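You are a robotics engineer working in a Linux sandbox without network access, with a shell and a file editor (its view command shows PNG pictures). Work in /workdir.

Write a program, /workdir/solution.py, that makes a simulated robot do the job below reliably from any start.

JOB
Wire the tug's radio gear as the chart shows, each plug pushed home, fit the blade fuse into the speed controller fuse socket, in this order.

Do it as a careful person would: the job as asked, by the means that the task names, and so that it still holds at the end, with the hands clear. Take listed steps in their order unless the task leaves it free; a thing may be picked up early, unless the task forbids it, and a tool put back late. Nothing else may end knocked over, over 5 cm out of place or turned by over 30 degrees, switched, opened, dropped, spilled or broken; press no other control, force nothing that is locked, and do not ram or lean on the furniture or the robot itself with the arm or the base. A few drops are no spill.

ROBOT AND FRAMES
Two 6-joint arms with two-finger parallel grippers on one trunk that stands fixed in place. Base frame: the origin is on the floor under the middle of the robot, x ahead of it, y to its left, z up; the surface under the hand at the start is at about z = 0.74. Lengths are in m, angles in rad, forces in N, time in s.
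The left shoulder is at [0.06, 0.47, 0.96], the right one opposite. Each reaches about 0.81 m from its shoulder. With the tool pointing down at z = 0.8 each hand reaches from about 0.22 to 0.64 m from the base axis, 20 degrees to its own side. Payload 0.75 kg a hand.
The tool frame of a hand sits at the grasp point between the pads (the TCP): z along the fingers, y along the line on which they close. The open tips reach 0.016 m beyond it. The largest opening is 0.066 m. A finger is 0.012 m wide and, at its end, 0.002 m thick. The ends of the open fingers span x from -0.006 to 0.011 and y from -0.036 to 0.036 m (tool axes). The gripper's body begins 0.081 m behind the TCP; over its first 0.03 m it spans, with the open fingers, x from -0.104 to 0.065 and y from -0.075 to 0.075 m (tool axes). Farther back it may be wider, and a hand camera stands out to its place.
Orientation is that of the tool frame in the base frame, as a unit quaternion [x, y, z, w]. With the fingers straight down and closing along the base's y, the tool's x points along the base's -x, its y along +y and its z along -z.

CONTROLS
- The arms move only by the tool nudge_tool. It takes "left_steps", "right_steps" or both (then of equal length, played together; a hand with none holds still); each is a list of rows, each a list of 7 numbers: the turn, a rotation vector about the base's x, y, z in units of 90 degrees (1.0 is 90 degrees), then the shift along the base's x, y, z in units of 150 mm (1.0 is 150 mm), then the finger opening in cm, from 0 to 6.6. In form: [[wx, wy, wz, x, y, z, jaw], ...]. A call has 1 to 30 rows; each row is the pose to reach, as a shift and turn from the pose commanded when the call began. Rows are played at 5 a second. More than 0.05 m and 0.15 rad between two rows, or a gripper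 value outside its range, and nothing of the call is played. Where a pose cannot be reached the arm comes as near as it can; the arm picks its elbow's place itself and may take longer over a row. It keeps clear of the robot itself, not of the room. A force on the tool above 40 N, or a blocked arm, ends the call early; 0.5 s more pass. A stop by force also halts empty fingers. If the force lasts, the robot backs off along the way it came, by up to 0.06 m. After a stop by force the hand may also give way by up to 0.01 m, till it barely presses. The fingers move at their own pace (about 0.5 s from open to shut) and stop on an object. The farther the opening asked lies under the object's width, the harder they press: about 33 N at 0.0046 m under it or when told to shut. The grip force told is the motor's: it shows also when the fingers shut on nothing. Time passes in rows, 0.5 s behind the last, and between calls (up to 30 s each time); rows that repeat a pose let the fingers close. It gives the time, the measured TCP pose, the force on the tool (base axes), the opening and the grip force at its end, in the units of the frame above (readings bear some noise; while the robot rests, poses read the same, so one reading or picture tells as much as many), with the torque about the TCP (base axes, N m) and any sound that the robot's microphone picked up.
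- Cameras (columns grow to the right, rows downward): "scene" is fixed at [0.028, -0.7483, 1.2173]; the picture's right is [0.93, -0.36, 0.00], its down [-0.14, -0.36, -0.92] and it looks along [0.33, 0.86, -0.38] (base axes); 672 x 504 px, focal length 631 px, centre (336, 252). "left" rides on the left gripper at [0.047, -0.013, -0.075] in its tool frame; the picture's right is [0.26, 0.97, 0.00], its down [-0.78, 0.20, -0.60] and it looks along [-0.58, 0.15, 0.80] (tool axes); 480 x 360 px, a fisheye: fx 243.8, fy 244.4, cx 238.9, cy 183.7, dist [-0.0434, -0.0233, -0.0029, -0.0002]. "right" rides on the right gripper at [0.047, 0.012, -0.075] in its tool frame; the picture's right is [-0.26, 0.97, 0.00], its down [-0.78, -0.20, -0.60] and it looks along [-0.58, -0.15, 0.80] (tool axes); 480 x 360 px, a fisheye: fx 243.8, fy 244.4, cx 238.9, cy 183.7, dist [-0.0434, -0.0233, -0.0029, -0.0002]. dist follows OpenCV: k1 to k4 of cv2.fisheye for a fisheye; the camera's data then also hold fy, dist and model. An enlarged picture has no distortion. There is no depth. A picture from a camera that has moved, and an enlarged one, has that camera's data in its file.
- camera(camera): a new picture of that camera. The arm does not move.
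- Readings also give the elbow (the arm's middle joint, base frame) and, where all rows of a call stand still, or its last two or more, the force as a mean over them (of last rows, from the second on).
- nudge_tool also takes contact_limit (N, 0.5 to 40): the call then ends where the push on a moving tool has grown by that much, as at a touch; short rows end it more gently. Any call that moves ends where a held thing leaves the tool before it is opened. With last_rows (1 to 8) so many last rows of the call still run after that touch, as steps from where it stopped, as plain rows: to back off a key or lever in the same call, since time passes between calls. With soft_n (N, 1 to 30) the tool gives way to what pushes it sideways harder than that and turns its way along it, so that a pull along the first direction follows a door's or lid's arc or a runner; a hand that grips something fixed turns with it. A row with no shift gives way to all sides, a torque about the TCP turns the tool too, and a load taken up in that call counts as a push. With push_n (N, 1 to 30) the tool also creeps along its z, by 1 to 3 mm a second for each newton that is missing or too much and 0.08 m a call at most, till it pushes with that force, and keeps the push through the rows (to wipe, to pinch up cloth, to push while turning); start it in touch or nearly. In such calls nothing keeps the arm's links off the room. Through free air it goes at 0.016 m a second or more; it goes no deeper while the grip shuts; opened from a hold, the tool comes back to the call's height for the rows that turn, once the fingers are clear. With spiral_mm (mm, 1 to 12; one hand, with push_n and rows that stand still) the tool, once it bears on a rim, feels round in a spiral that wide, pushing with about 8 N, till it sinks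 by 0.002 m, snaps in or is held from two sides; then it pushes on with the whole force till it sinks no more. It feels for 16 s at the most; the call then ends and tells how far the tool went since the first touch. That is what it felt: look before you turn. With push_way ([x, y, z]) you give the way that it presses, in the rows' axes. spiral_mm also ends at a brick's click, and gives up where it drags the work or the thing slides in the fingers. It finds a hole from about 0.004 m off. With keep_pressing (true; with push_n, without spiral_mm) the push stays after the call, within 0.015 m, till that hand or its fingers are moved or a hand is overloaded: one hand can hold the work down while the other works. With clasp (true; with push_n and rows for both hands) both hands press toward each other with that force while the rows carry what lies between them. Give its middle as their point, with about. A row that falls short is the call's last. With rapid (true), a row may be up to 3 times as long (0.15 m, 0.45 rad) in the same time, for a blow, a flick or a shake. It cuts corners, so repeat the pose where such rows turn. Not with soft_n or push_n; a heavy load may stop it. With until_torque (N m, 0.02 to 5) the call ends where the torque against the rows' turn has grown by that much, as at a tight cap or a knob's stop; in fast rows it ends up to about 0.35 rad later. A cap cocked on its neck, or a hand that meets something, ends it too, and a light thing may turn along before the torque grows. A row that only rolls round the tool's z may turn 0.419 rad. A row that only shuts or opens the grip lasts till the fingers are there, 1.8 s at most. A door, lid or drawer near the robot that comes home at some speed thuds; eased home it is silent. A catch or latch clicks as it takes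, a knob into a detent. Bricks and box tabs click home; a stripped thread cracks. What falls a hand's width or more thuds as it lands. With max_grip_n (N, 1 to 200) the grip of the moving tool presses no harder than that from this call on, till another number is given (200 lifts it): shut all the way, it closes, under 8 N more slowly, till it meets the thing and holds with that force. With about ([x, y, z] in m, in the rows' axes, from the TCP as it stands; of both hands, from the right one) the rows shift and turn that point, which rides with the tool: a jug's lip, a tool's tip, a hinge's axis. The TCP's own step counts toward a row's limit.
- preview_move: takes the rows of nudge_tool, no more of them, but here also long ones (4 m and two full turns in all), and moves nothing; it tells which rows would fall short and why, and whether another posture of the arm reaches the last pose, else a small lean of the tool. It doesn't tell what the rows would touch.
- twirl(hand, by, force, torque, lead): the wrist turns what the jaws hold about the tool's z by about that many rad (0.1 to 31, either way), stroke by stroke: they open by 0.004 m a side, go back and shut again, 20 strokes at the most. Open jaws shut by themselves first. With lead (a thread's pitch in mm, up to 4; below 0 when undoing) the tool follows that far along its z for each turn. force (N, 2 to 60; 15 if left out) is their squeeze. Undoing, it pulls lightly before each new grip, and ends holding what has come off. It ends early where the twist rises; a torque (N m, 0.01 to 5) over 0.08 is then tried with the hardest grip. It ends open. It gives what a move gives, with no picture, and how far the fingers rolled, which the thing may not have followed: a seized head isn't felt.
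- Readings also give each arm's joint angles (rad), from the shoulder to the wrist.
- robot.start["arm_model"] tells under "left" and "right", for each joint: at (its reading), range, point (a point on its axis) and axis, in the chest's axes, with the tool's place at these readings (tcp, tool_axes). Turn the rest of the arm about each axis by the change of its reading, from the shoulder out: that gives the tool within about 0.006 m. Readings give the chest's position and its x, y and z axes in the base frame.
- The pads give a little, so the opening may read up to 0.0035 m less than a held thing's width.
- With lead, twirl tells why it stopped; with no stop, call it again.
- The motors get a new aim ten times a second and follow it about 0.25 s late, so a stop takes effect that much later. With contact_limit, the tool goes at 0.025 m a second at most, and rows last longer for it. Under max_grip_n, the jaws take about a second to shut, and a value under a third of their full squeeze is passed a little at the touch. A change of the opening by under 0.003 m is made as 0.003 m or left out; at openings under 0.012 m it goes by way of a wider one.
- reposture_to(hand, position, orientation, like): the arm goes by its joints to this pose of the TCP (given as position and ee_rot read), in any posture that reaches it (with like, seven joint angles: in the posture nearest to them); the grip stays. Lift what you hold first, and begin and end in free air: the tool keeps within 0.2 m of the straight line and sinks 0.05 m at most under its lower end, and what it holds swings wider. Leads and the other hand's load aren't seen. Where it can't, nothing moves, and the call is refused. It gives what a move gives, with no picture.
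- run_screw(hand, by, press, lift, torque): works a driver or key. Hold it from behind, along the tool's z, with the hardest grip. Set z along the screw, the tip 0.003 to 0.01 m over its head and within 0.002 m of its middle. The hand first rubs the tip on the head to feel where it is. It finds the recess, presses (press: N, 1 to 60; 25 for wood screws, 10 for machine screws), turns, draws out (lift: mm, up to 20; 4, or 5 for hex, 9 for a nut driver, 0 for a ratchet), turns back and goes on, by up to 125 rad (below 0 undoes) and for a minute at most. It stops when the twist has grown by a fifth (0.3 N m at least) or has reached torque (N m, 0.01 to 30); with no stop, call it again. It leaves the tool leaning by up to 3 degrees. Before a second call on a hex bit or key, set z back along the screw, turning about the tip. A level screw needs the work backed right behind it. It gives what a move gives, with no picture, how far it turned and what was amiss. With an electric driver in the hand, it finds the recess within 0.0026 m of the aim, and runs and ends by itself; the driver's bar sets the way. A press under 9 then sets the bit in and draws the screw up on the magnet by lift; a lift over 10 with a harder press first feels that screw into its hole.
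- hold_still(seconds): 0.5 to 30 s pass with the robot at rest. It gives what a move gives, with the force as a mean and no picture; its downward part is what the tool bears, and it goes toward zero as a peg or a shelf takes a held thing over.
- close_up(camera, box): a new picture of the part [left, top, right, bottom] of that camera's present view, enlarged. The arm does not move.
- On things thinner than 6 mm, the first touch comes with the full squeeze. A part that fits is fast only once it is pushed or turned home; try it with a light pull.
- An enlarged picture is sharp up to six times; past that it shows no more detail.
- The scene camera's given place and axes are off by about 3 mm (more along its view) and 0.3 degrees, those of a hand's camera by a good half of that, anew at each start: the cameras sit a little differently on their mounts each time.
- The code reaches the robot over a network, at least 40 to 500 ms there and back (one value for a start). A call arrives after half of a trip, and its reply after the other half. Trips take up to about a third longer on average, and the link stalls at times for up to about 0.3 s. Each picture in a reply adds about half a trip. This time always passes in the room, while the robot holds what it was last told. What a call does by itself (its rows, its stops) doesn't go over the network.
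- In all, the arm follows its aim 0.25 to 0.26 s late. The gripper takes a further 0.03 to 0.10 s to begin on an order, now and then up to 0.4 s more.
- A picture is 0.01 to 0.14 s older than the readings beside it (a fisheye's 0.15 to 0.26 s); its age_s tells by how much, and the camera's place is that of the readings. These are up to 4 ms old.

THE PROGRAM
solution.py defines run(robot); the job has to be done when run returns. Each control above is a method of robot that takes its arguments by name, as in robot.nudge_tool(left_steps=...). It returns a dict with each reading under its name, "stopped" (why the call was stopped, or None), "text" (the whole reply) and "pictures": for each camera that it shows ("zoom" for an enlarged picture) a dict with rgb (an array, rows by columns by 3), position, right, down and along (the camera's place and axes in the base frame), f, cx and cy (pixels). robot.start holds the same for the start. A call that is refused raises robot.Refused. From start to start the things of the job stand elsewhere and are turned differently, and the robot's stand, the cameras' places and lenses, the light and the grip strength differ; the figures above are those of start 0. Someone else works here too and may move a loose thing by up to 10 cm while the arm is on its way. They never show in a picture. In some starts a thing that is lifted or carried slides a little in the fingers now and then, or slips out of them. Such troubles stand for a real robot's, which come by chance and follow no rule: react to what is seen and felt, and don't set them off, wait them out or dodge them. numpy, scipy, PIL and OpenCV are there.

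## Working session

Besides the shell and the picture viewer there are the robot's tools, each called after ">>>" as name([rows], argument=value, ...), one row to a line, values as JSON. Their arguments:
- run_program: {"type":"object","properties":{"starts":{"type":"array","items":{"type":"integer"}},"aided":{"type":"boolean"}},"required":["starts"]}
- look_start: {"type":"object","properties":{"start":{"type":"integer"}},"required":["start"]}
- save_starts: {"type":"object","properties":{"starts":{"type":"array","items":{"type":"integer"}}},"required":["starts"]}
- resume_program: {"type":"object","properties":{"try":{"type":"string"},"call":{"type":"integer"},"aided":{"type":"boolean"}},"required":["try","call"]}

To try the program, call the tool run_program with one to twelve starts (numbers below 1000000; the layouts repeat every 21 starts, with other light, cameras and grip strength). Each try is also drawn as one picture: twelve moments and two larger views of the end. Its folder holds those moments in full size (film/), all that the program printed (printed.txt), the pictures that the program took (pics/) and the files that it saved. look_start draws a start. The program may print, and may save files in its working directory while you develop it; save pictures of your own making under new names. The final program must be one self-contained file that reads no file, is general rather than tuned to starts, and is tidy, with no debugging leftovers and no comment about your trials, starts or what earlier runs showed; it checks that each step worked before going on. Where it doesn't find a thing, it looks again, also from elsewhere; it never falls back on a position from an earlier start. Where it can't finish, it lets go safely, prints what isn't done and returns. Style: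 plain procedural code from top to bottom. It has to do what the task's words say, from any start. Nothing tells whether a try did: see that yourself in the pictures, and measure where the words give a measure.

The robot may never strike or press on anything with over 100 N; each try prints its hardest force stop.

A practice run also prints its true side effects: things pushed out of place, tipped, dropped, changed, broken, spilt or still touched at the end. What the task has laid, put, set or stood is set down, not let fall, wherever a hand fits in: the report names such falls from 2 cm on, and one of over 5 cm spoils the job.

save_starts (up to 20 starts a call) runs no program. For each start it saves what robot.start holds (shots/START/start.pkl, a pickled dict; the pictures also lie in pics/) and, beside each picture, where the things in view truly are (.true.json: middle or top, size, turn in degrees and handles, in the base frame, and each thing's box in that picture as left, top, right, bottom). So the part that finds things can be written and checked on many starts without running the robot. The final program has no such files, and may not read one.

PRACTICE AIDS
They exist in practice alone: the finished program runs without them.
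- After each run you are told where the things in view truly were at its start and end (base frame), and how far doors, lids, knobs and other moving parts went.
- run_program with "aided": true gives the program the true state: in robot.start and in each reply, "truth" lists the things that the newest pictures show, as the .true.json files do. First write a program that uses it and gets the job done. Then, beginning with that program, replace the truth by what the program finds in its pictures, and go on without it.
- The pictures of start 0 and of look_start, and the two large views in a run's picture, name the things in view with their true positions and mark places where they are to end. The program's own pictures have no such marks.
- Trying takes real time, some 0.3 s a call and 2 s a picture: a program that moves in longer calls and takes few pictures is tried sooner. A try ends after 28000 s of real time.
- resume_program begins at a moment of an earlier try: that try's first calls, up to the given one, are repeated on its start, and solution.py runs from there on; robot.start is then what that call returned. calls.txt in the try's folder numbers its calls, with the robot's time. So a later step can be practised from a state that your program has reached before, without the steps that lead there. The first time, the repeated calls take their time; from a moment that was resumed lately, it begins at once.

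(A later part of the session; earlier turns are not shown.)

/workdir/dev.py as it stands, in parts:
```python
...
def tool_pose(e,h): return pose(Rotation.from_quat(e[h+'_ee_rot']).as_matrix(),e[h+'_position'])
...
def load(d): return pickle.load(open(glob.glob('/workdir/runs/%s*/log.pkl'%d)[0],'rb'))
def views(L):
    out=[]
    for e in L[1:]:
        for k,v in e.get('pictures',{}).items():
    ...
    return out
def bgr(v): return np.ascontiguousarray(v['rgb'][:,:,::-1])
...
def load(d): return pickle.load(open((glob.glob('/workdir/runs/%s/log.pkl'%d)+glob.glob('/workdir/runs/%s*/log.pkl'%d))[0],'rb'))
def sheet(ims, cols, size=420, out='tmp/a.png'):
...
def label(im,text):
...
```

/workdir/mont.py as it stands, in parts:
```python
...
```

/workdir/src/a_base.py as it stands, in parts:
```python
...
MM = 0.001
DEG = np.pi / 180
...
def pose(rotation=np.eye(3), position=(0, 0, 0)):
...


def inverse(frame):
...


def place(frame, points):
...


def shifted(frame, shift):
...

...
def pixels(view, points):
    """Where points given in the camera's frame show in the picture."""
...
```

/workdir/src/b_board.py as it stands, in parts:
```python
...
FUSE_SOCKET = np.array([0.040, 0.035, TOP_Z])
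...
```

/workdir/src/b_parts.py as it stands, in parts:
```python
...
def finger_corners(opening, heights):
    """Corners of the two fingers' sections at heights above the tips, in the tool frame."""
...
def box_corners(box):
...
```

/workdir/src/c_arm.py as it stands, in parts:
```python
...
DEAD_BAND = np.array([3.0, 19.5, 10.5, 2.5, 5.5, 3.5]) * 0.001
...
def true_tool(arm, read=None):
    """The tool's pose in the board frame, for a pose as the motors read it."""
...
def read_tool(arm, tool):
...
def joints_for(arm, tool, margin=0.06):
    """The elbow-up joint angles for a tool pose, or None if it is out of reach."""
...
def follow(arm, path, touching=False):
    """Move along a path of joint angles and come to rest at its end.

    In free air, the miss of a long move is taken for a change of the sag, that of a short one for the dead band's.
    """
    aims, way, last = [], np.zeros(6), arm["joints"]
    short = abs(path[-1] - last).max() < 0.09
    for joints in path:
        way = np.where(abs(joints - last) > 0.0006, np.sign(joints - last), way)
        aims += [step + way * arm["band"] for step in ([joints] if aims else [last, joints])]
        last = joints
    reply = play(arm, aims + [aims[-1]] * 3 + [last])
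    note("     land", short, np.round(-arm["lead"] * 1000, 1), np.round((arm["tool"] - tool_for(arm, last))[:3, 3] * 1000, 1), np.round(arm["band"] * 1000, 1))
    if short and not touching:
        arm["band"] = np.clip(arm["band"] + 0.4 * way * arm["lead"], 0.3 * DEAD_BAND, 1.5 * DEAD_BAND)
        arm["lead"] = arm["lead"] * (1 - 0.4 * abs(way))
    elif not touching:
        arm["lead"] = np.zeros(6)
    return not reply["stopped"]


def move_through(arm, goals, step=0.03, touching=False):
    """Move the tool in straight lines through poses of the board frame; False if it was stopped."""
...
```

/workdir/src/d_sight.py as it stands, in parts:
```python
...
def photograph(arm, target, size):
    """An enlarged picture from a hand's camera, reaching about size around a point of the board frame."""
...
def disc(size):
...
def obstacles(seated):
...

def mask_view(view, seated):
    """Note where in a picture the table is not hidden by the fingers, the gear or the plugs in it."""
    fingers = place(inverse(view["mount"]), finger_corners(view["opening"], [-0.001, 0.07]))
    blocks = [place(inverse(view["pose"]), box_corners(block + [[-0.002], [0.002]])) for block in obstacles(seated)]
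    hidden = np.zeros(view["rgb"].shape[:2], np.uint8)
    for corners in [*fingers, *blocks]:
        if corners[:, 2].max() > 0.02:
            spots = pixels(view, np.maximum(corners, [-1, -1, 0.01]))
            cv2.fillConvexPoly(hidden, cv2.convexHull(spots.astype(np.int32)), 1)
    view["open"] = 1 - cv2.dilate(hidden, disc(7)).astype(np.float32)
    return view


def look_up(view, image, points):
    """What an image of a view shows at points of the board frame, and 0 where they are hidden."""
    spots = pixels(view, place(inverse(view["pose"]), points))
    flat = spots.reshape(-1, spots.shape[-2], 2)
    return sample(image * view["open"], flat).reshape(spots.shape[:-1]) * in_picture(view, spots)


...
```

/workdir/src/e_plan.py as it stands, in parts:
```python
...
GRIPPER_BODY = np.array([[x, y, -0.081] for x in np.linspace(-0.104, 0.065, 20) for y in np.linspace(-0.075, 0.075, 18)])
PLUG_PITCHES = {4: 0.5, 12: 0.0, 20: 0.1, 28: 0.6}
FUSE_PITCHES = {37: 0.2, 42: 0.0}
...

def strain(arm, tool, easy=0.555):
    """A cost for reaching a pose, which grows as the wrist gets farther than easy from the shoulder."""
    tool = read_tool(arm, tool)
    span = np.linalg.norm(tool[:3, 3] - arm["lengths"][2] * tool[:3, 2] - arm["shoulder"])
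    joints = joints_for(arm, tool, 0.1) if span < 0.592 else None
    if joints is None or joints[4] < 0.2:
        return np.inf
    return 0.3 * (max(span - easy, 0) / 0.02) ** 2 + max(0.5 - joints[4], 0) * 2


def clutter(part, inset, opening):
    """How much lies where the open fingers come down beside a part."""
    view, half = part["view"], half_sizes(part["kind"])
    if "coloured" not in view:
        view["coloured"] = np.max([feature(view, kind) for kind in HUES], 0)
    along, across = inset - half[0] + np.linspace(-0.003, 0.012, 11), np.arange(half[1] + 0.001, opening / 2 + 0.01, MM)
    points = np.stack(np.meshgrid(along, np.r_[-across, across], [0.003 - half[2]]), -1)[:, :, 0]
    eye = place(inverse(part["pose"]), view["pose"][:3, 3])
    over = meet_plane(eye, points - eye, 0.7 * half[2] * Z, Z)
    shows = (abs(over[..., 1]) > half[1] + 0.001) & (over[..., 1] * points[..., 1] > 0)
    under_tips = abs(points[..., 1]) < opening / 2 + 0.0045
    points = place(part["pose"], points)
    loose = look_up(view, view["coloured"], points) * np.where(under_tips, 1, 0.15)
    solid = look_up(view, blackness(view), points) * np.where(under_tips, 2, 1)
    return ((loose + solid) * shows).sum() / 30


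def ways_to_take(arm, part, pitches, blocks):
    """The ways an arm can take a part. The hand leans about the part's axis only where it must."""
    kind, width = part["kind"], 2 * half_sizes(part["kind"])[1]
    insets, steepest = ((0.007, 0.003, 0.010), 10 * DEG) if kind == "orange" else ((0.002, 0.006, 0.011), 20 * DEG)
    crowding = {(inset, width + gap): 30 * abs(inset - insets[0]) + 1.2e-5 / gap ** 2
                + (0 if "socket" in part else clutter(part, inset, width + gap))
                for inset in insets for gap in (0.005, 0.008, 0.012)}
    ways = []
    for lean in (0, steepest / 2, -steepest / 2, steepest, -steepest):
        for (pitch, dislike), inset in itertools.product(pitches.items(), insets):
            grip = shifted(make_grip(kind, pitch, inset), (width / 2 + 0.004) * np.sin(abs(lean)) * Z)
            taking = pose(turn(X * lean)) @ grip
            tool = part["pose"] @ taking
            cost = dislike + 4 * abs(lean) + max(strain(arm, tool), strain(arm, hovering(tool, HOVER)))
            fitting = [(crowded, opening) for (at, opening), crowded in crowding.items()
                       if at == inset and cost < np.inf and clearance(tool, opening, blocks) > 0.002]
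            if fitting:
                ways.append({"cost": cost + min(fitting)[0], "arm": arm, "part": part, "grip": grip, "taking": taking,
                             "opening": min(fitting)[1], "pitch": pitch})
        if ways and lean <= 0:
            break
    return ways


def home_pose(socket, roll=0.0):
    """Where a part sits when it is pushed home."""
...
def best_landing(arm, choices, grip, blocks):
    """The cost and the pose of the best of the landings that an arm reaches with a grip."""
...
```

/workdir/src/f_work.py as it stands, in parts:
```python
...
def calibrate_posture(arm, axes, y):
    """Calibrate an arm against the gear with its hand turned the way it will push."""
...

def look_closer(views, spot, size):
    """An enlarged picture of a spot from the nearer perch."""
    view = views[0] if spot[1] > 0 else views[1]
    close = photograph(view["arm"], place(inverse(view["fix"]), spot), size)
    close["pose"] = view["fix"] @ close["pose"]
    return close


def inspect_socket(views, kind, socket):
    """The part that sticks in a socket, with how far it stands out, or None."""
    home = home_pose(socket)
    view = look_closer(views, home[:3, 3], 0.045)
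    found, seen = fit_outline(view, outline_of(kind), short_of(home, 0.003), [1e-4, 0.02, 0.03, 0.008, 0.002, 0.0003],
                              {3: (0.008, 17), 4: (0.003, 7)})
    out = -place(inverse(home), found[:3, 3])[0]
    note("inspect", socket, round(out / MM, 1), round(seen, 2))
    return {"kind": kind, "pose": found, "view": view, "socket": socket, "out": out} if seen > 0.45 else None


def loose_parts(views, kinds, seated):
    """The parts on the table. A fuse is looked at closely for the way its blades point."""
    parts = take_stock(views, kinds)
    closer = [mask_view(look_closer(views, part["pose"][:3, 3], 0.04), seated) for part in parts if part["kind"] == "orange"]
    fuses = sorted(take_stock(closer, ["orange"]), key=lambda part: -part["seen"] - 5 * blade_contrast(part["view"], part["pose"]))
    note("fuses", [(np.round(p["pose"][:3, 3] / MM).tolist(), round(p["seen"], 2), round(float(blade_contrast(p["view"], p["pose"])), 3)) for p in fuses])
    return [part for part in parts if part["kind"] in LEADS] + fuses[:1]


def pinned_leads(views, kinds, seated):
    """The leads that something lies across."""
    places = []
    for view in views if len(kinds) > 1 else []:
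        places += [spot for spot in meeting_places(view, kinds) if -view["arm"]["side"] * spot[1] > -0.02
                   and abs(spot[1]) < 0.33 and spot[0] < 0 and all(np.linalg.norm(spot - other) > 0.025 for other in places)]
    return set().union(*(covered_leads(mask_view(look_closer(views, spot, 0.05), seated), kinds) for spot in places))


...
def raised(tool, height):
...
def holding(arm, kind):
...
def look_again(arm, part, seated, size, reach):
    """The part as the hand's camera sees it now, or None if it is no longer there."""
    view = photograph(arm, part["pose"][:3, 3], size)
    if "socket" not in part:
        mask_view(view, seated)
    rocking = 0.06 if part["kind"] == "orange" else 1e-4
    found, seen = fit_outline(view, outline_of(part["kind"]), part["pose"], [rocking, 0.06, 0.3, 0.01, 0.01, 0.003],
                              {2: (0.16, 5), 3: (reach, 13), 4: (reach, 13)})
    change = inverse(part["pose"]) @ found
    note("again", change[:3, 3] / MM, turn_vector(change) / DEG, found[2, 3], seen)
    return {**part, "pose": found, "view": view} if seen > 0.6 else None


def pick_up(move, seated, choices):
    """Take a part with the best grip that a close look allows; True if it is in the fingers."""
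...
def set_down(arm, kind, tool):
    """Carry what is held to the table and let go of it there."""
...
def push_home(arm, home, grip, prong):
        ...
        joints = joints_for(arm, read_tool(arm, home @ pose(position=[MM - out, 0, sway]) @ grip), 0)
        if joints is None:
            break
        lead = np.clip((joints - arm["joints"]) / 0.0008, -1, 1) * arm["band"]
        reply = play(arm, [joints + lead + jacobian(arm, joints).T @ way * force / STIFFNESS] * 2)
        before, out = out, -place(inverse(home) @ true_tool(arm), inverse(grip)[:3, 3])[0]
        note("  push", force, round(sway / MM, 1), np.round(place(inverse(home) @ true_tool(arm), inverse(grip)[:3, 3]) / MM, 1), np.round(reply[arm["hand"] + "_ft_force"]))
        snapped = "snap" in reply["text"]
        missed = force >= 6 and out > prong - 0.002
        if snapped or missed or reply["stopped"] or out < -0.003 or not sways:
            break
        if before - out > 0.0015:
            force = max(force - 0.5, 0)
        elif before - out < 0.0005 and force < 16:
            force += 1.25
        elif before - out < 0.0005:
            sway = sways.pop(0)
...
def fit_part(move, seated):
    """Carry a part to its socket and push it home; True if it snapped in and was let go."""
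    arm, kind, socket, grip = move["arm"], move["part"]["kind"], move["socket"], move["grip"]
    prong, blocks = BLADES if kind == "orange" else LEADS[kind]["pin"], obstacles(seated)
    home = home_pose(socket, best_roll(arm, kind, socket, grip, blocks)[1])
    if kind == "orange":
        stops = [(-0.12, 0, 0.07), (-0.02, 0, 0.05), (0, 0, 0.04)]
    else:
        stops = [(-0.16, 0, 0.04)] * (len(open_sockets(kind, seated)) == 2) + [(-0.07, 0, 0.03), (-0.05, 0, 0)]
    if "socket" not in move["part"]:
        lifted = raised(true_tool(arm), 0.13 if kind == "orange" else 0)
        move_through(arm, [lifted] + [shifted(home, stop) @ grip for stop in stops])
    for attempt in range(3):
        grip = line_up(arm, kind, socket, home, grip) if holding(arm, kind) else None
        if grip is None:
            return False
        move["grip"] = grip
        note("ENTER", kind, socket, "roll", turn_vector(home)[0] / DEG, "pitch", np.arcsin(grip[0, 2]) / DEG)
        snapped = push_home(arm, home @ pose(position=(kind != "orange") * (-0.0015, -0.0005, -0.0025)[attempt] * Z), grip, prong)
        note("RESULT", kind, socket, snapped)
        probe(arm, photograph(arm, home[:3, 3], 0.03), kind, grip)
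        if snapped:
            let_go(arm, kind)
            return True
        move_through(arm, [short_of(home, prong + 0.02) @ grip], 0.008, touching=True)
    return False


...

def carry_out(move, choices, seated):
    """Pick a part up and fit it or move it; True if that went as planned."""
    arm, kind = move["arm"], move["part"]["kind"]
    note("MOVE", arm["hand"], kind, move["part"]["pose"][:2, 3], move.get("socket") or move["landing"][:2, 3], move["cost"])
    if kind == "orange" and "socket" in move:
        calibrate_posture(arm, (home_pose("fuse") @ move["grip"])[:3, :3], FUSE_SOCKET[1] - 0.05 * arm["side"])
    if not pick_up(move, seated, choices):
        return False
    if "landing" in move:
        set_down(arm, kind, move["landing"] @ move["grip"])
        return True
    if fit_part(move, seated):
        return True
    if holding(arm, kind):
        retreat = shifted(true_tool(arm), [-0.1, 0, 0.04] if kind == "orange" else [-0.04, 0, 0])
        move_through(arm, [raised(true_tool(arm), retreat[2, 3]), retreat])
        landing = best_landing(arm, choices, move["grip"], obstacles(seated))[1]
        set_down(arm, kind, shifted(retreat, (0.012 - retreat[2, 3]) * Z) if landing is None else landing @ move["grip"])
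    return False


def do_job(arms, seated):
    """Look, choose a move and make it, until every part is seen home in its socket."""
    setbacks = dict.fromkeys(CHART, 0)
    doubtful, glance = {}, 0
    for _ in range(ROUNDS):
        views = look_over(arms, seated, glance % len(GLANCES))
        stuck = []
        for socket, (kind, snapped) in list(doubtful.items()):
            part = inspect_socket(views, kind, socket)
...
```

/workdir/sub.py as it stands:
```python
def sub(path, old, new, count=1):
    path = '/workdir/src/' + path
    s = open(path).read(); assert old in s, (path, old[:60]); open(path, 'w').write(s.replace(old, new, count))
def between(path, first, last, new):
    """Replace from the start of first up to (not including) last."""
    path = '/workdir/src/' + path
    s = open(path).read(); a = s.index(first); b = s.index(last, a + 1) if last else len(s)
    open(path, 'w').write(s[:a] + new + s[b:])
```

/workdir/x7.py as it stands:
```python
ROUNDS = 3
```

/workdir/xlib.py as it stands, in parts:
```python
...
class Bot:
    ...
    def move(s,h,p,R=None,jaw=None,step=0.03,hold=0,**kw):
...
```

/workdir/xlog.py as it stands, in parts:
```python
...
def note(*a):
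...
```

```bash
cd /workdir; cat > t18.py <<'E'
from dev import *
import re, collections
O=pickle.load(open('runs/026_start0/prev.pkl','rb'))
D=[];C=collections.Counter()
for h,p,r,z,y,jaw,goals,t in O:
    m=re.search(r"row (\d+): the arm would meet the robot's body",t)
    if m:
        k=int(m.group(1))
        if k==1: C['first']+=1; continue
        g=goals[k-1]; D.append((h,p,r,z,y,jaw,g[0,3]+0.0025,g[:3,:3])); C['ok']+=1
    else: C[re.sub(r'[\d., ]+',' ',t)[:100]]+=1
print(C)
pickle.dump(D,open('tmp/body.pkl','wb'))
for d in sorted(D,key=lambda d:d[2]*np.sign(d[0])):
    if abs(abs(d[0])-90)<12 and d[3]<0.76 and d[2]*d[0]>0: print(np.round(d[:7],3))
E
./py t18.py | head -90
```

```text
Counter({'ok': 421, 'left hand would fall short: row (row : joint at its end ( is at the shoulder); short by m and rad; n': 71, 'first': 6, "left hand would fall short: row (row : the arm can't take that pose from this posture; short by m an": 2})
[91.666 -6.876  1.077  0.755  0.055  2.3    0.252]
[-87.801 -20.032  -1.346   0.755   0.224   4.1     0.247]
[-80.685 -13.204  -2.559   0.755   0.301   4.1     0.242]
[ 95.644 -21.694   3.192   0.755   0.303   2.3     0.252]
[92.403 13.59   3.326  0.755  0.232  4.1    0.247]
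[ 92.506 -20.879   3.759   0.755   0.341   2.3     0.247]
[-86.256  41.108  -3.877   0.755   0.04    2.3     0.252]
[91.225 -7.755  6.36   0.755  0.28   4.1    0.232]
[98.734  9.692  8.926  0.755  0.2    4.1    0.227]
[ 96.69  -23.736  11.512   0.755   0.33    4.1     0.242]
[ 93.522 -24.915  11.811   0.755   0.001   4.1     0.237]
[79.225  2.053 12.208  0.755  0.115  4.1    0.227]
[-98.04   26.502 -12.972   0.755   0.306   2.3     0.227]
[95.345  1.027 14.945  0.755  0.046  4.1    0.222]
[84.773 42.088 14.991  0.755  0.305  2.3    0.242]
[-89.194  23.274 -18.945   0.755   0.099   4.1     0.222]
[-91.133  34.996 -19.633   0.755   0.007   2.3     0.227]
[-91.601  27.639 -23.066   0.755   0.289   2.3     0.217]
[-100.964   34.643  -23.108    0.755    0.147    2.3      0.212]
[-94.474  40.163 -23.611   0.755   0.132   4.1     0.217]
[81.462 31.628 25.777  0.755  0.115  4.1    0.227]
[-87.448  -7.135 -26.051   0.755   0.019   2.3     0.212]
[-88.8    35.996 -27.282   0.755   0.207   4.1     0.217]
[-100.723   26.998  -27.327    0.755    0.293    4.1      0.212]
[-98.121 -28.032 -28.791   0.755   0.104   2.3     0.217]
[-89.81  -27.461 -29.712   0.755   0.182   4.1     0.212]
[80.197 -6.123 31.811  0.755  0.199  2.3    0.212]
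[-101.704    7.293  -32.166    0.755    0.349    4.1      0.212]
[83.032 28.063 33.115  0.755  0.126  4.1    0.217]
[ 99.235 -23.493  33.419   0.755   0.145   2.3     0.217]
[93.534 20.919 35.297  0.755  0.104  4.1    0.212]
[-87.116 -21.005 -37.287   0.755   0.148   2.3     0.212]
[-82.65   37.488 -37.312   0.755   0.209   2.3     0.217]
[ 87.926 -27.966  37.985   0.755   0.328   4.1     0.212]
```

```bash
cd /workdir; cat > t18.py <<'E'
from dev import *
D=pickle.load(open('tmp/body.pkl','rb'))
R=np.array([d[7] for d in D]); z=np.array([d[3] for d in D]); lim=np.array([d[6] for d in D]); y=np.array([d[4] for d in D]); jaw=np.array([d[5] for d in D])
def model(p,K):
    xb,zb=p[:2]; S=p[2:].reshape(K,4); best=np.full(len(D),0.15)
    for s in S:
        for sg in(1,-1):
            c=R@(s[:3]*[1,sg,1]); dz=np.maximum(z+c[:,2]-zb,0); v=s[3]**2-dz**2
            best=np.maximum(best,xb+np.sign(v)*np.sqrt(abs(v)+1e-9)-c[:,0])
    return best
rng=np.random.default_rng(0)
for K in (2,3,4):
    res=[]
    for t in range(25):
        p=np.r_[0.16,rng.uniform(0.74,0.82),np.c_[rng.uniform(-.05,.05,K),rng.uniform(0,.05,K),rng.uniform(-.14,0,K),rng.uniform(.03,.06,K)].ravel()]
        f=least_squares(lambda p:(model(p,K)-lim)/0.003,p,loss='soft_l1',max_nfev=80); res.append((f.cost,f.x))
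    c,p=min(res,key=lambda r:r[0]); e=model(p,K)-lim
    print(K,round(c),p[:2],p[2:].reshape(K,4).round(3).tolist(),np.percentile(e*1000,[0,1,5,50,95,99,100]).round(1))
E
./py t18.py
```

```text
2 358 [0.168  0.8233] [[-0.003, 0.023, -0.084, 0.061], [0.001, 0.025, -0.014, 0.034]] [-52.5 -34.8  -9.    0.1   8.4  13.8  17.5]
3 282 [0.1588 0.8202] [[0.001, 0.026, -0.015, 0.043], [-0.076, 0.003, -0.141, 0.06], [-0.001, 0.027, -0.084, 0.066]] [-14.6 -13.2  -7.3   0.2   7.5  13.3  29.9]
4 246 [0.1662 0.8223] [[-0.001, 0.026, -0.083, 0.06], [0.002, 0.025, -0.005, 0.031], [-0.071, -0.0, -0.129, 0.052], [-0.007, 0.043, -0.035, 0.027]] [-14.7 -12.9  -6.   -0.1   7.6  13.7  33. ]
```

```bash
cd /workdir; cat > t18.py <<'E'
from dev import *
D=pickle.load(open('tmp/body.pkl','rb'))
B=np.array([[0,s*0.026,-0.015,0.043] for s in(-1,1)]+[[0,s*0.027,-0.084,0.066] for s in(-1,1)]+[[-0.076,0,-0.141,0.06]])
def gap(T):
    c=place(T,B[:,:3]); return (np.hypot(np.maximum(c[:,0]-0.159,0),np.maximum(c[:,2]-0.82,0))-B[:,3]).min()
g=np.array([gap(pose(d[7],[d[6],0,d[3]])) for d in D]); print(np.percentile(g*1000,[0,1,5,50,95,99,100]).round(1))
print([(round(abs(d[2])),round(d[1]),round(k*1000)) for d,k in zip(D,g) if abs(abs(d[0])-90)<25 and d[3]<0.76 and d[2]*d[0]>0 and abs(d[2])>12])
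print([(round(d[0]),round(d[1]),round(d[2]),d[3],round(k*1000)) for d,k in zip(D,g) if k>0.008])
L=load('023_start8'); print(gap(tool_pose(L[175],'right')))
E
./py t18.py
```

```text
[-14.7 -10.   -6.7   0.    6.6  11.1  14. ]
[(23, 28, -3), (15, -6, -1), (19, -21, -3), (27, 21, -3), (13, 27, 0), (27, 22, 2), (20, -17, -3), (15, 1, -2), (27, 27, -5), (32, 7, -3), (22, 32, -4), (37, 24, 2), (34, 20, -1), (31, -27, -3), (36, 29, 1), (31, -12, 1), (37, -21, -1), (24, 40, -3), (20, 6, 7), (29, -28, -2), (15, 42, 2), (21, 43, -2), (37, 37, 1), (27, 36, -2), (26, -7, -6), (26, 32, 4), (33, 5, -1), (36, 11, 0), (27, -21, 2), (38, -28, -2), (14, -10, -3), (14, 27, -3), (32, -6, -3), (14, -23, 0), (14, -3, 0), (19, 35, -5), (29, 8, -3), (12, 2, -2), (20, 35, 2), (14, -23, -1), (26, 43, -2), (19, 23, -1), (27, -12, -3), (18, -21, -1), (23, 35, -7), (33, 28, 0), (29, 21, 4), (35, 21, -2), (30, -27, -5), (33, -23, 1), (35, 8, -2), (16, 35, 5)]
[(0, 2, 6, np.float64(0.755), 11), (110, -10, 10, np.float64(0.79), 8), (14, 37, 19, np.float64(0.79), 11), (173, 25, 26, np.float64(0.755), 10), (-4, 6, 37, np.float64(0.755), 13), (29, 29, 36, np.float64(0.79), 11), (133, -5, 12, np.float64(0.755), 14), (1, -18, 33, np.float64(0.755), 14), (47, -29, -10, np.float64(0.79), 10), (70, -6, 39, np.float64(0.82), 9), (95, -18, 3, np.float64(0.79), 9), (54, 7, 15, np.float64(0.77), 8), (-13, 3, 22, np.float64(0.755), 10)]
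0.0021072968276151377
```

```bash
cd /workdir; mkdir -p old/v2; cp src/*.py old/v2/; cat > tmp/e.py <<'E'
from sub import *
sub('e_plan.py', '''PLUG_PITCHES''', '''# Balls round the hand (middle in the tool frame, radius), and the upper front edge (x, z) of the robot's stand.
HAND_BALLS = np.array([[0, 26, -15, 43], [0, -26, -15, 43], [0, 27, -84, 66], [0, -27, -84, 66], [-76, 0, -141, 60]]) * MM
STAND_EDGE = np.array([0.159, 0.82])
PLUG_PITCHES''')
between('e_plan.py', 'def strain', 'def clutter', '''def strain(arm, tool, easy=0.555):
    """A cost for reaching a pose. It grows as the wrist gets farther than easy from the shoulder, and near the stand."""
    tool = read_tool(arm, tool)
    span = np.linalg.norm(tool[:3, 3] - arm["lengths"][2] * tool[:3, 2] - arm["shoulder"])
    beyond = np.maximum(place(tool, HAND_BALLS[:, :3])[:, [0, 2]] - STAND_EDGE, 0)
    room = (np.linalg.norm(beyond, axis=1) - HAND_BALLS[:, 3]).min()
    joints = joints_for(arm, tool, 0.1) if span < 0.592 and room > 0.003 else None
    if joints is None or joints[4] < 0.2:
        return np.inf
    return 0.3 * (max(span - easy, 0) / 0.02) ** 2 + 2 * max(0.5 - joints[4], 0) + (max(0.024 - room, 0) / 0.012) ** 2


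''')
sub('e_plan.py', '''    insets, steepest = ((0.007, 0.003, 0.010), 10 * DEG) if kind == "orange" else ((0.002, 0.006, 0.011), 20 * DEG)
''', '''    insets, steepest = ((0.007, 0.003, 0.010), 12 * DEG) if kind == "orange" else ((0.002, 0.006, 0.011), 30 * DEG)
''')
sub('e_plan.py', 'for lean in (0, steepest / 2, -steepest / 2, steepest, -steepest):', 'for lean in steepest * np.array([0, 1, -1, 2, -2, 3, -3]) / 3:')
sub('e_plan.py', '        if ways and lean <= 0:\n', '        if lean <= 0 and any(way["cost"] < 1 + 4 * abs(lean) for way in ways):\n')
sub('c_arm.py', 'arm["band"] + 0.4 * way * arm["lead"], 0.3 * DEAD_BAND, 1.5 * DEAD_BAND)', 'arm["band"] + 0.2 * way * arm["lead"], 0.5 * DEAD_BAND, 1.5 * DEAD_BAND)')
sub('c_arm.py', '(1 - 0.4 * abs(way))', '(1 - 0.2 * abs(way))')
sub('c_arm.py', 'np.round(arm["band"] * 1000, 1))', 'np.round(arm["band"] * 1000, 1), way.astype(int), arm["hand"], touching)')
between('d_sight.py', 'def mask_view', 'def look_up', '''def mask_view(view, blocks=()):
    """Note where a picture is not covered by the fingers or by some blocks."""
    fingers = place(inverse(view["mount"]), finger_corners(view["opening"], [-0.001, 0.07]))
    boxes = [place(inverse(view["pose"]), box_corners(block + [[-0.002], [0.002]])) for block in blocks]
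    hidden = np.zeros(view["rgb"].shape[:2], np.uint8)
    for corners in [*fingers, *boxes]:
        if corners[:, 2].max() > 0.02:
            spots = pixels(view, np.maximum(corners, [-1, -1, 0.01]))
            cv2.fillConvexPoly(hidden, cv2.convexHull(spots.astype(np.int32)), 1)
    view["open"] = 1 - cv2.dilate(hidden, disc(7)).astype(np.float32)
    return view


''')
s=open('/workdir/src/f_work.py').read()
s=s.replace('mask_view(view, seated)','mask_view(view, obstacles(seated))').replace('0.04), seated) for part','0.04), obstacles(seated)) for part').replace('0.05), seated), kinds)','0.05), obstacles(seated)), kinds)')
open('/workdir/src/f_work.py','w').write(s)
between('f_work.py', 'def look_closer', 'def inspect_socket', '''def look_closer(views, spot, size):
    """An enlarged picture of a spot from the perch whose fingers hide it least, or else from the nearer one."""
    around = spot + box_corners([[-0.015, -0.015, 0], [0.015, 0.015, 0]])
    view = max(views, key=lambda view: look_up(mask_view(dict(view)), 1, around).sum() - view["arm"]["side"] * spot[1])
    close = photograph(view["arm"], place(inverse(view["fix"]), spot), size)
    close["pose"] = view["fix"] @ close["pose"]
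    return mask_view(close)


''')
sub('f_work.py', 'return {**part, "pose": found, "view": view} if seen > 0.6 else None', 'return {**part, "pose": found, "view": view} if seen > 0.5 else None')
sub('f_work.py', 'missed = force >= 6 and', 'missed = force > 10 and')
sub('f_work.py', '''    for attempt in range(3):
''', '''    for offset in (0, 0.001, -0.001):
''')
sub('f_work.py', '''(kind != "orange") * (-0.0015, -0.0005, -0.0025)[attempt] * Z)''', '''(offset - 0.0015 * (kind != "orange")) * Z)''')
between('f_work.py', 'def carry_out', 'def do_job', '''def carry_out(move, choices, seated):
    """Pick a part up and fit it or move it; True if that went as planned."""
    arm, kind = move["arm"], move["part"]["kind"]
    note("MOVE", arm["hand"], kind, move["part"]["pose"][:2, 3], move.get("socket") or move["landing"][:2, 3], move["cost"])
    at_table = at_socket = arm["frame"], arm["twist"]
    if move.get("socket") == "fuse":
        calibrate_posture(arm, (home_pose("fuse") @ move["grip"])[:3, :3], FUSE_SOCKET[1] - 0.05 * arm["side"])
        at_socket = arm["frame"], arm["twist"]
    arm["frame"], arm["twist"] = at_socket if "socket" in move["part"] else at_table
    done = pick_up(move, seated, choices)
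    if done and "landing" in move:
        set_down(arm, kind, move["landing"] @ move["grip"])
    elif done:
        arm["frame"], arm["twist"] = at_socket
        done = fit_part(move, seated)
    arm["frame"], arm["twist"] = at_table
    if holding(arm, kind):
        retreat = shifted(true_tool(arm), [-0.1, 0, 0.04] if kind == "orange" else [-0.04, 0, 0])
        move_through(arm, [raised(true_tool(arm), retreat[2, 3]), retreat])
        landing = best_landing(arm, choices, move["grip"], obstacles(seated))[1]
        set_down(arm, kind, shifted(retreat, (0.012 - retreat[2, 3]) * Z) if landing is None else landing @ move["grip"])
    return done


''')
E
./py tmp/e.py; grep -n "mask_view" src/*.py; echo "ROUNDS = 40" > x7.py; ./mk x7.py; python3 -c "import solution"
```

```text
src/d_sight.py:85:def mask_view(view, blocks=()):
src/f_work.py:65:        views.append(mask_view(view, obstacles(seated)))
src/f_work.py:72:    view = max(views, key=lambda view: look_up(mask_view(dict(view)), 1, around).sum() - view["arm"]["side"] * spot[1])
src/f_work.py:75:    return mask_view(close)
src/f_work.py:92:    closer = [mask_view(look_closer(views, part["pose"][:3, 3], 0.04), obstacles(seated)) for part in parts if part["kind"] == "orange"]
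src/f_work.py:104:    return set().union(*(covered_leads(mask_view(look_closer(views, spot, 0.05), obstacles(seated)), kinds) for spot in places))
src/f_work.py:125:        mask_view(view, obstacles(seated))
src/f_work.py:368:        parts = stuck + loose_parts([mask_view(view, obstacles(seated)) for view in views], kinds, seated)
```

>>> run_program(starts=[0,2,12], aided=true)

```text
start 0: the program ran to its end; ended at 824 s after 551 calls; force stops 1, the hardest at 40 N; side effects: none; picture: runs/027_start0/film.png
truly, at the start (base frame, m): red lead middle [0.445, 0.166, 0.743]; red plug middle [0.407, 0.292, 0.747], turned 14.0 degrees; red plug middle [0.483, 0.04, 0.747], turned -3.0 degrees; yellow lead middle [0.265, 0.017, 0.743]; yellow plug middle [0.269, 0.199, 0.747], turned -8.0 degrees; yellow plug middle [0.261, -0.164, 0.747], turned -5.0 degrees; blue lead middle [0.448, -0.134, 0.743]; blue plug middle [0.421, 0.013, 0.746], turned -169.0 degrees; blue plug middle [0.474, -0.28, 0.746], turned 10.0 degrees; green lead middle [0.304, -0.076, 0.743]; green plug middle [0.282, 0.101, 0.746], turned 7.0 degrees; green plug middle [0.327, -0.254, 0.746], turned -172.0 degrees; blade fuse middle [0.345, 0.21, 0.744], turned 31.0 degrees; propeller nozzle middle [0.315, -0.41, 0.758], turned -90.0 degrees; new propeller middle [0.455, -0.4, 0.757], turned -90.0 degrees
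truly, at the end (base frame, m): red lead middle [0.428, 0.148, 0.772]; red plug middle [0.5, 0.18, 0.782], turned 75.0 degrees; red plug middle [0.5, 0.113, 0.783], turned 98.0 degrees; yellow lead middle [0.414, 0.159, 0.764]; yellow plug middle [0.5, 0.245, 0.783], turned 71.0 degrees; yellow plug middle [0.5, 0.067, 0.782], turned -108.0 degrees; blue lead middle [0.438, -0.018, 0.782]; blue plug middle [0.501, 0.023, 0.782], turned 89.0 degrees; blue plug middle [0.503, -0.103, 0.782], turned 89.0 degrees; green lead middle [0.416, -0.141, 0.767]; green plug middle [0.502, -0.058, 0.782], turned -80.0 degrees; green plug middle [0.503, -0.235, 0.782], turned -91.0 degrees; blade fuse middle [0.555, 0.035, 0.815], turned 90.0 degrees
seated 9

start 2: the program ran to its end; ended at 862 s after 551 calls; force stops 0; side effects: none; picture: runs/027_start2/film.png
truly, at the start (base frame, m): red lead middle [0.395, 0.165, 0.743]; red plug middle [0.41, 0.295, 0.747], turned -9.0 degrees; red plug middle [0.406, 0.034, 0.747], turned -167.0 degrees; yellow lead middle [0.266, 0.167, 0.743]; yellow plug middle [0.295, 0.347, 0.747], turned -16.0 degrees; yellow plug middle [0.237, -0.012, 0.747], turned -13.0 degrees; blue lead middle [0.434, -0.042, 0.743]; blue plug middle [0.476, 0.101, 0.746], turned 164.0 degrees; blue plug middle [0.391, -0.185, 0.746], turned -17.0 degrees; green lead middle [0.348, -0.004, 0.743]; green plug middle [0.312, 0.17, 0.746], turned -158.0 degrees; green plug middle [0.342, -0.18, 0.746], turned -8.0 degrees; blade fuse middle [0.357, 0.309, 0.744], turned 138.0 degrees
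truly, at the end (base frame, m): red lead middle [0.427, 0.149, 0.773]; red plug middle [0.5, 0.18, 0.783], turned -81.0 degrees; red plug middle [0.5, 0.113, 0.782], turned 93.0 degrees; yellow lead middle [0.414, 0.161, 0.762]; yellow plug middle [0.5, 0.245, 0.782], turned -92.0 degrees; yellow plug middle [0.501, 0.068, 0.782], turned -90.0 degrees; blue lead middle [0.426, -0.035, 0.768]; blue plug middle [0.503, 0.023, 0.782], turned 90.0 degrees; blue plug middle [0.503, -0.103, 0.782], turned 90.0 degrees; green lead middle [0.416, -0.14, 0.767]; green plug middle [0.503, -0.058, 0.782], turned 87.0 degrees; green plug middle [0.503, -0.235, 0.782], turned 90.0 degrees; blade fuse middle [0.555, 0.035, 0.815], turned 90.0 degrees
seated 9

start 12: the program ran to its end; ended at 812 s after 558 calls; force stops 0; side effects: none; picture: runs/027_start12/film.png
truly, at the start (base frame, m): red lead middle [0.419, 0.142, 0.743]; red plug middle [0.367, 0.264, 0.747], turned 20.0 degrees; red plug middle [0.47, 0.021, 0.747], turned -52.0 degrees; yellow lead middle [0.226, 0.16, 0.743]; yellow plug middle [0.227, 0.341, 0.747], turned -7.0 degrees; yellow plug middle [0.226, -0.022, 0.747], turned -4.0 degrees; blue lead middle [0.422, -0.116, 0.743]; blue plug middle [0.427, 0.033, 0.746], turned 178.0 degrees; blue plug middle [0.416, -0.265, 0.746], turned -3.0 degrees; green lead middle [0.353, 0.07, 0.743]; green plug middle [0.321, 0.246, 0.746], turned 10.0 degrees; green plug middle [0.387, -0.106, 0.746], turned -169.0 degrees; blade fuse middle [0.41, 0.168, 0.747], turned -165.0 degrees; propeller nozzle middle [0.315, -0.41, 0.758], turned -90.0 degrees; new propeller middle [0.455, -0.4, 0.757], turned -90.0 degrees; wiring chart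 middle [0.736, -0.003, 0.873], turned -94.0 degrees
truly, at the end (base frame, m): red lead middle [0.429, 0.154, 0.771]; red plug middle [0.501, 0.18, 0.782], turned 93.0 degrees; red plug middle [0.501, 0.113, 0.782], turned -97.0 degrees; yellow lead middle [0.413, 0.159, 0.766]; yellow plug middle [0.5, 0.245, 0.782], turned 89.0 degrees; yellow plug middle [0.501, 0.067, 0.783], turned 93.0 degrees; blue lead middle [0.425, -0.037, 0.768]; blue plug middle [0.503, 0.023, 0.782], turned 90.0 degrees; blue plug middle [0.502, -0.103, 0.782], turned 88.0 degrees; green lead middle [0.416, -0.142, 0.767]; green plug middle [0.503, -0.058, 0.782], turned 32.0 degrees; green plug middle [0.502, -0.235, 0.782], turned -91.0 degrees; blade fuse middle [0.555, 0.035, 0.815], turned 90.0 degrees
seated 8
```

View /workdir/runs/027_start0/film.png

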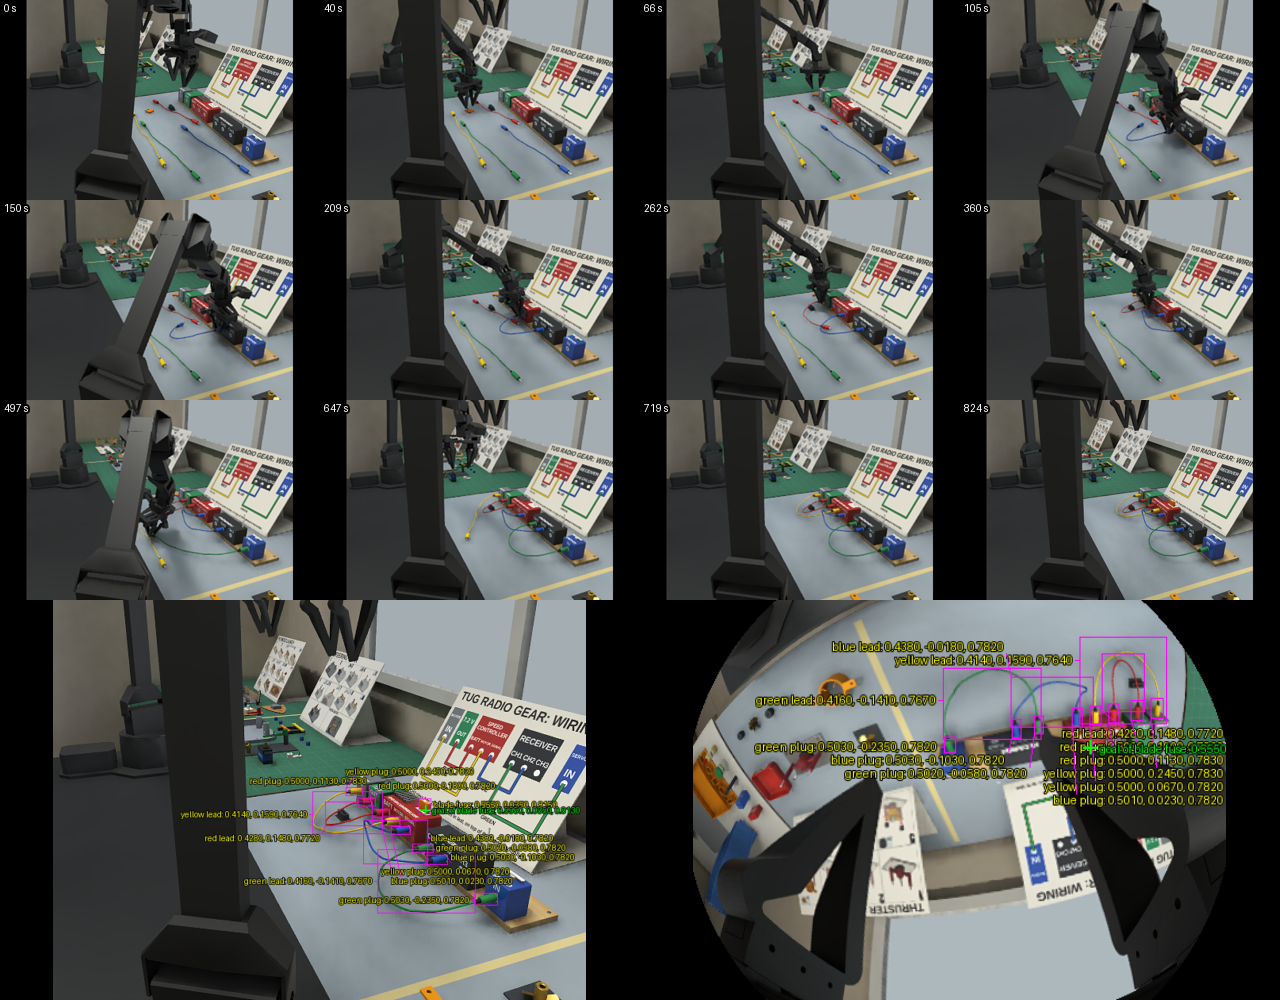

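```bash
cd /workdir; cat > ev <<'E'
#!/bin/bash
# short event list of a run
grep -v "land \|  push \|held \|  socket \|truth-est\|^\[[0-9]*\]     \[" /workdir/runs/$1/notes.txt | grep -v "SURVEY\|again\|down \|shut \|fuses\|ENTER" | cut -c1-${2:-130}
E
chmod +x ev; ./ev 027_start12
```

```text
[7] calib left True
[13] calib right True
[18] MOVE left orange [-0.1046  0.1739] [0.015 0.34 ] 2.9
[20] grip 1.1 pitch 2 inset 7.0 open 0.041 lean 0.0
[34] MOVE left red [-0.0439  0.0208] BATT 0.1833
[36] grip 0.166 pitch 12 inset 2.0 open 0.027 lean 0.0
[77]    <77> None ['heard: snap']
[78] RESULT red BATT True
[85] inspect BATT 1.2 0.58
[86] MOVE left red [-0.1531  0.276 ] battery OUT 0.0834
[89] grip 0.2064 pitch 12 inset 2.0 open 0.027 lean 0.0
[133]    <133> None ['heard: snap']
[134] RESULT red battery OUT True
[141] inspect battery OUT 0.2 1.0
[142] MOVE right blue [-0.0991 -0.2623] CH2 0.091
[145] grip 0.3216 pitch 12 inset 2.0 open 0.025 lean 0.0
[184]    <184> None ['heard: snap']
[185] RESULT blue CH2 True
[192] inspect CH2 0.6 1.0
[193] MOVE left blue [-0.0871  0.0528] SIGNAL 0.3944
[195] grip 0.4022 pitch 20 inset 2.0 open 0.025 lean 0.0
[237]    <237> None ['heard: snap']
[238] RESULT blue SIGNAL True
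[245] inspect SIGNAL -0.3 0.91
[246] MOVE right green [-0.1298 -0.104 ] servo IN 0.0833
[249] grip 0.1387 pitch 12 inset 2.0 open 0.025 lean 0.0
[291]    <291> None ['heard: snap']
[292] RESULT green servo IN True
[299] inspect servo IN 0.2 0.96
[300] MOVE right green [-0.2137  0.023 ] CH1 0.226
[303] grip 0.226 pitch 20 inset 2.0 open 0.025 lean 0.0
[348]    <348> None ['heard: snap']
[349] RESULT green CH1 True
[356] inspect CH1 -0.5 0.99
[357] MOVE left yellow [-0.2881  0.3418] motor IN 2.3
[360] grip 3.3 pitch 12 inset 2.0 open 0.027 lean 30.0
[399]    <399> None ['heard: snap']
[400] RESULT yellow motor IN True
[407] inspect motor IN -0.2 1.0
[408] MOVE left yellow [-0.2768  0.0197] MOTOR 0.3247
[411] grip 0.9241 pitch 20 inset 2.0 open 0.027 lean -10.0
[448]    <448> None ['heard: snap']
[449] RESULT yellow MOTOR True
[456] inspect MOTOR 0.2 1.0
[457] inspect BATT 0.4 0.58
[458] inspect battery OUT 0.7 1.0
[459] inspect CH2 0.6 0.97
[460] inspect SIGNAL -0.3 0.99
[461] inspect servo IN 0.3 0.96
[462] inspect CH1 -0.4 0.99
[463] inspect motor IN 0.6 1.0
[464] MOVE left orange [0.0217 0.3343] fuse 0.5517
[467] calib left True
[470] grip 0.3796 pitch 42 inset 7.0 open 0.041 lean 0.0
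[507]    <507> None ['heard: snap']
[508] RESULT orange fuse True
[516] inspect fuse 3.0 0.0
[517] inspect BATT -0.3 0.59
[518] inspect battery OUT 0.1 1.0
[519] inspect CH2 0.6 0.97
[520] inspect SIGNAL -0.2 0.99
[521] inspect servo IN 0.3 0.95
[522] inspect CH1 -0.4 0.99
[523] inspect motor IN -0.1 1.0
[524] inspect MOTOR -0.6 1.0
[529] inspect fuse 3.0 0.0
[534] inspect fuse 3.0 0.0
[558] SEATED 8 {'BATT': 'red', 'battery OUT': 'red', 'CH2': 'blue', 'SIGNAL': 'blue', 'servo IN': 'green', 'CH1': 'green', 'motor 
real 836 s
```

```bash
cd /workdir; ./ev 027_start0 | grep -v "inspect.*0\.9\|inspect.* 1\.0\|heard: snap\|grip"; echo; ./ev 027_start2 | grep -v "inspect.*0\.9\|inspect.* 1\.0\|heard: snap\|grip"; cat > t18.py <<'E'
from dev import *
L=load('027_start12')
ims=[label(bgr(v),str(v['n'])) for v in views(L) if v['n'] in (514,515,516,517,529,534,85,457)]
sheet(ims,4,450)
E
./py t18.py
```

```text
[7] calib left True
[13] calib right True
[18] MOVE left orange [-0.1667  0.2051] [0.015 0.34 ] 3.2
[38] MOVE right blue [-0.0411 -0.2781] CH2 0.184
[87] RESULT blue CH2 True
[96] MOVE left blue [-0.0984  0.0379] SIGNAL 0.4796
[133] RESULT blue SIGNAL True
[141] MOVE left red [-0.1076  0.2923] battery OUT 0.0833
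[182] RESULT red battery OUT True
[190] MOVE left red [-0.0878  0.0078] BATT 0.5645
[200]    <200> stopped in row 8 (left hand): the force on the tool passed its limit at 40 N (the readings are from after the stop)
[204] inspect BATT 8.7 0.06
[205] MOVE left red [-0.1271 -0.0106] BATT 0.126
[249] RESULT red BATT True
[256] inspect BATT -0.4 0.58
[258] MOVE right green [-0.1879 -0.2515] servo IN 0.0833
[310] RESULT green servo IN True
[318] MOVE right green [-0.2307  0.0133] CH1 0.5383
[363] RESULT green CH1 True
[371] MOVE left yellow [-0.2456  0.1996] motor IN 0.0833
[417] RESULT yellow motor IN True
[425] MOVE left yellow [-0.2467  0.0015] MOTOR 0.2263
[469] RESULT yellow MOTOR True
[480] inspect BATT -0.6 0.58
[484] MOVE left orange [0.023  0.3431] fuse 0.6505
[487] calib left True
[523] RESULT orange fuse True
[531] inspect fuse 0.5 0.15
[535] inspect BATT -0.6 0.58
[544] inspect fuse 0.6 0.32
[549] inspect fuse 0.5 0.49
[551] SEATED 9 {'CH2': 'blue', 'SIGNAL': 'blue', 'battery OUT': 'red', 'BATT': 'red', 'servo IN': 'green', 'CH1': 'green', 'motor 
real 828 s

[7] calib left True
[13] calib right True
[17] MOVE left orange [-0.1539  0.3126] [0.015 0.34 ] 2.7
[37] MOVE left red [-0.1043  0.2951] battery OUT 0.0837
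[77] RESULT red battery OUT True
[86] MOVE left red [-0.1317  0.0149] BATT 0.1023
[123] RESULT red BATT True
[130] inspect BATT 0.1 0.59
[131] MOVE right blue [-0.1231 -0.1825] CH2 0.126
[177] RESULT blue CH2 True
[185] MOVE left blue [-0.0885  0.0713] SIGNAL 0.3932
[229] RESULT blue SIGNAL True
[237] MOVE right green [-0.1721 -0.1784] servo IN 0.0833
[287] RESULT green servo IN True
[295] MOVE right green [-0.212   0.0261] CH1 0.2717
[358] RESULT green CH1 True
[366] MOVE left yellow [-0.2198  0.3469] motor IN 0.0975
[410] RESULT yellow motor IN True
[418] MOVE left yellow [-0.2661  0.018 ] MOTOR 0.226
[458] RESULT yellow MOTOR True
[467] inspect BATT -0.4 0.59
[474] MOVE left orange [0.0216 0.3397] fuse 0.7573
[477] calib left True
[522] RESULT orange fuse True
[530] inspect fuse 3.0 0.0
[532] inspect BATT -0.3 0.59
[543] inspect fuse 3.0 0.0
[549] inspect fuse 0.3 0.56
[551] SEATED 9 {'battery OUT': 'red', 'BATT': 'red', 'CH2': 'blue', 'SIGNAL': 'blue', 'servo IN': 'green', 'CH1': 'green', 'motor 
real 856 s
```

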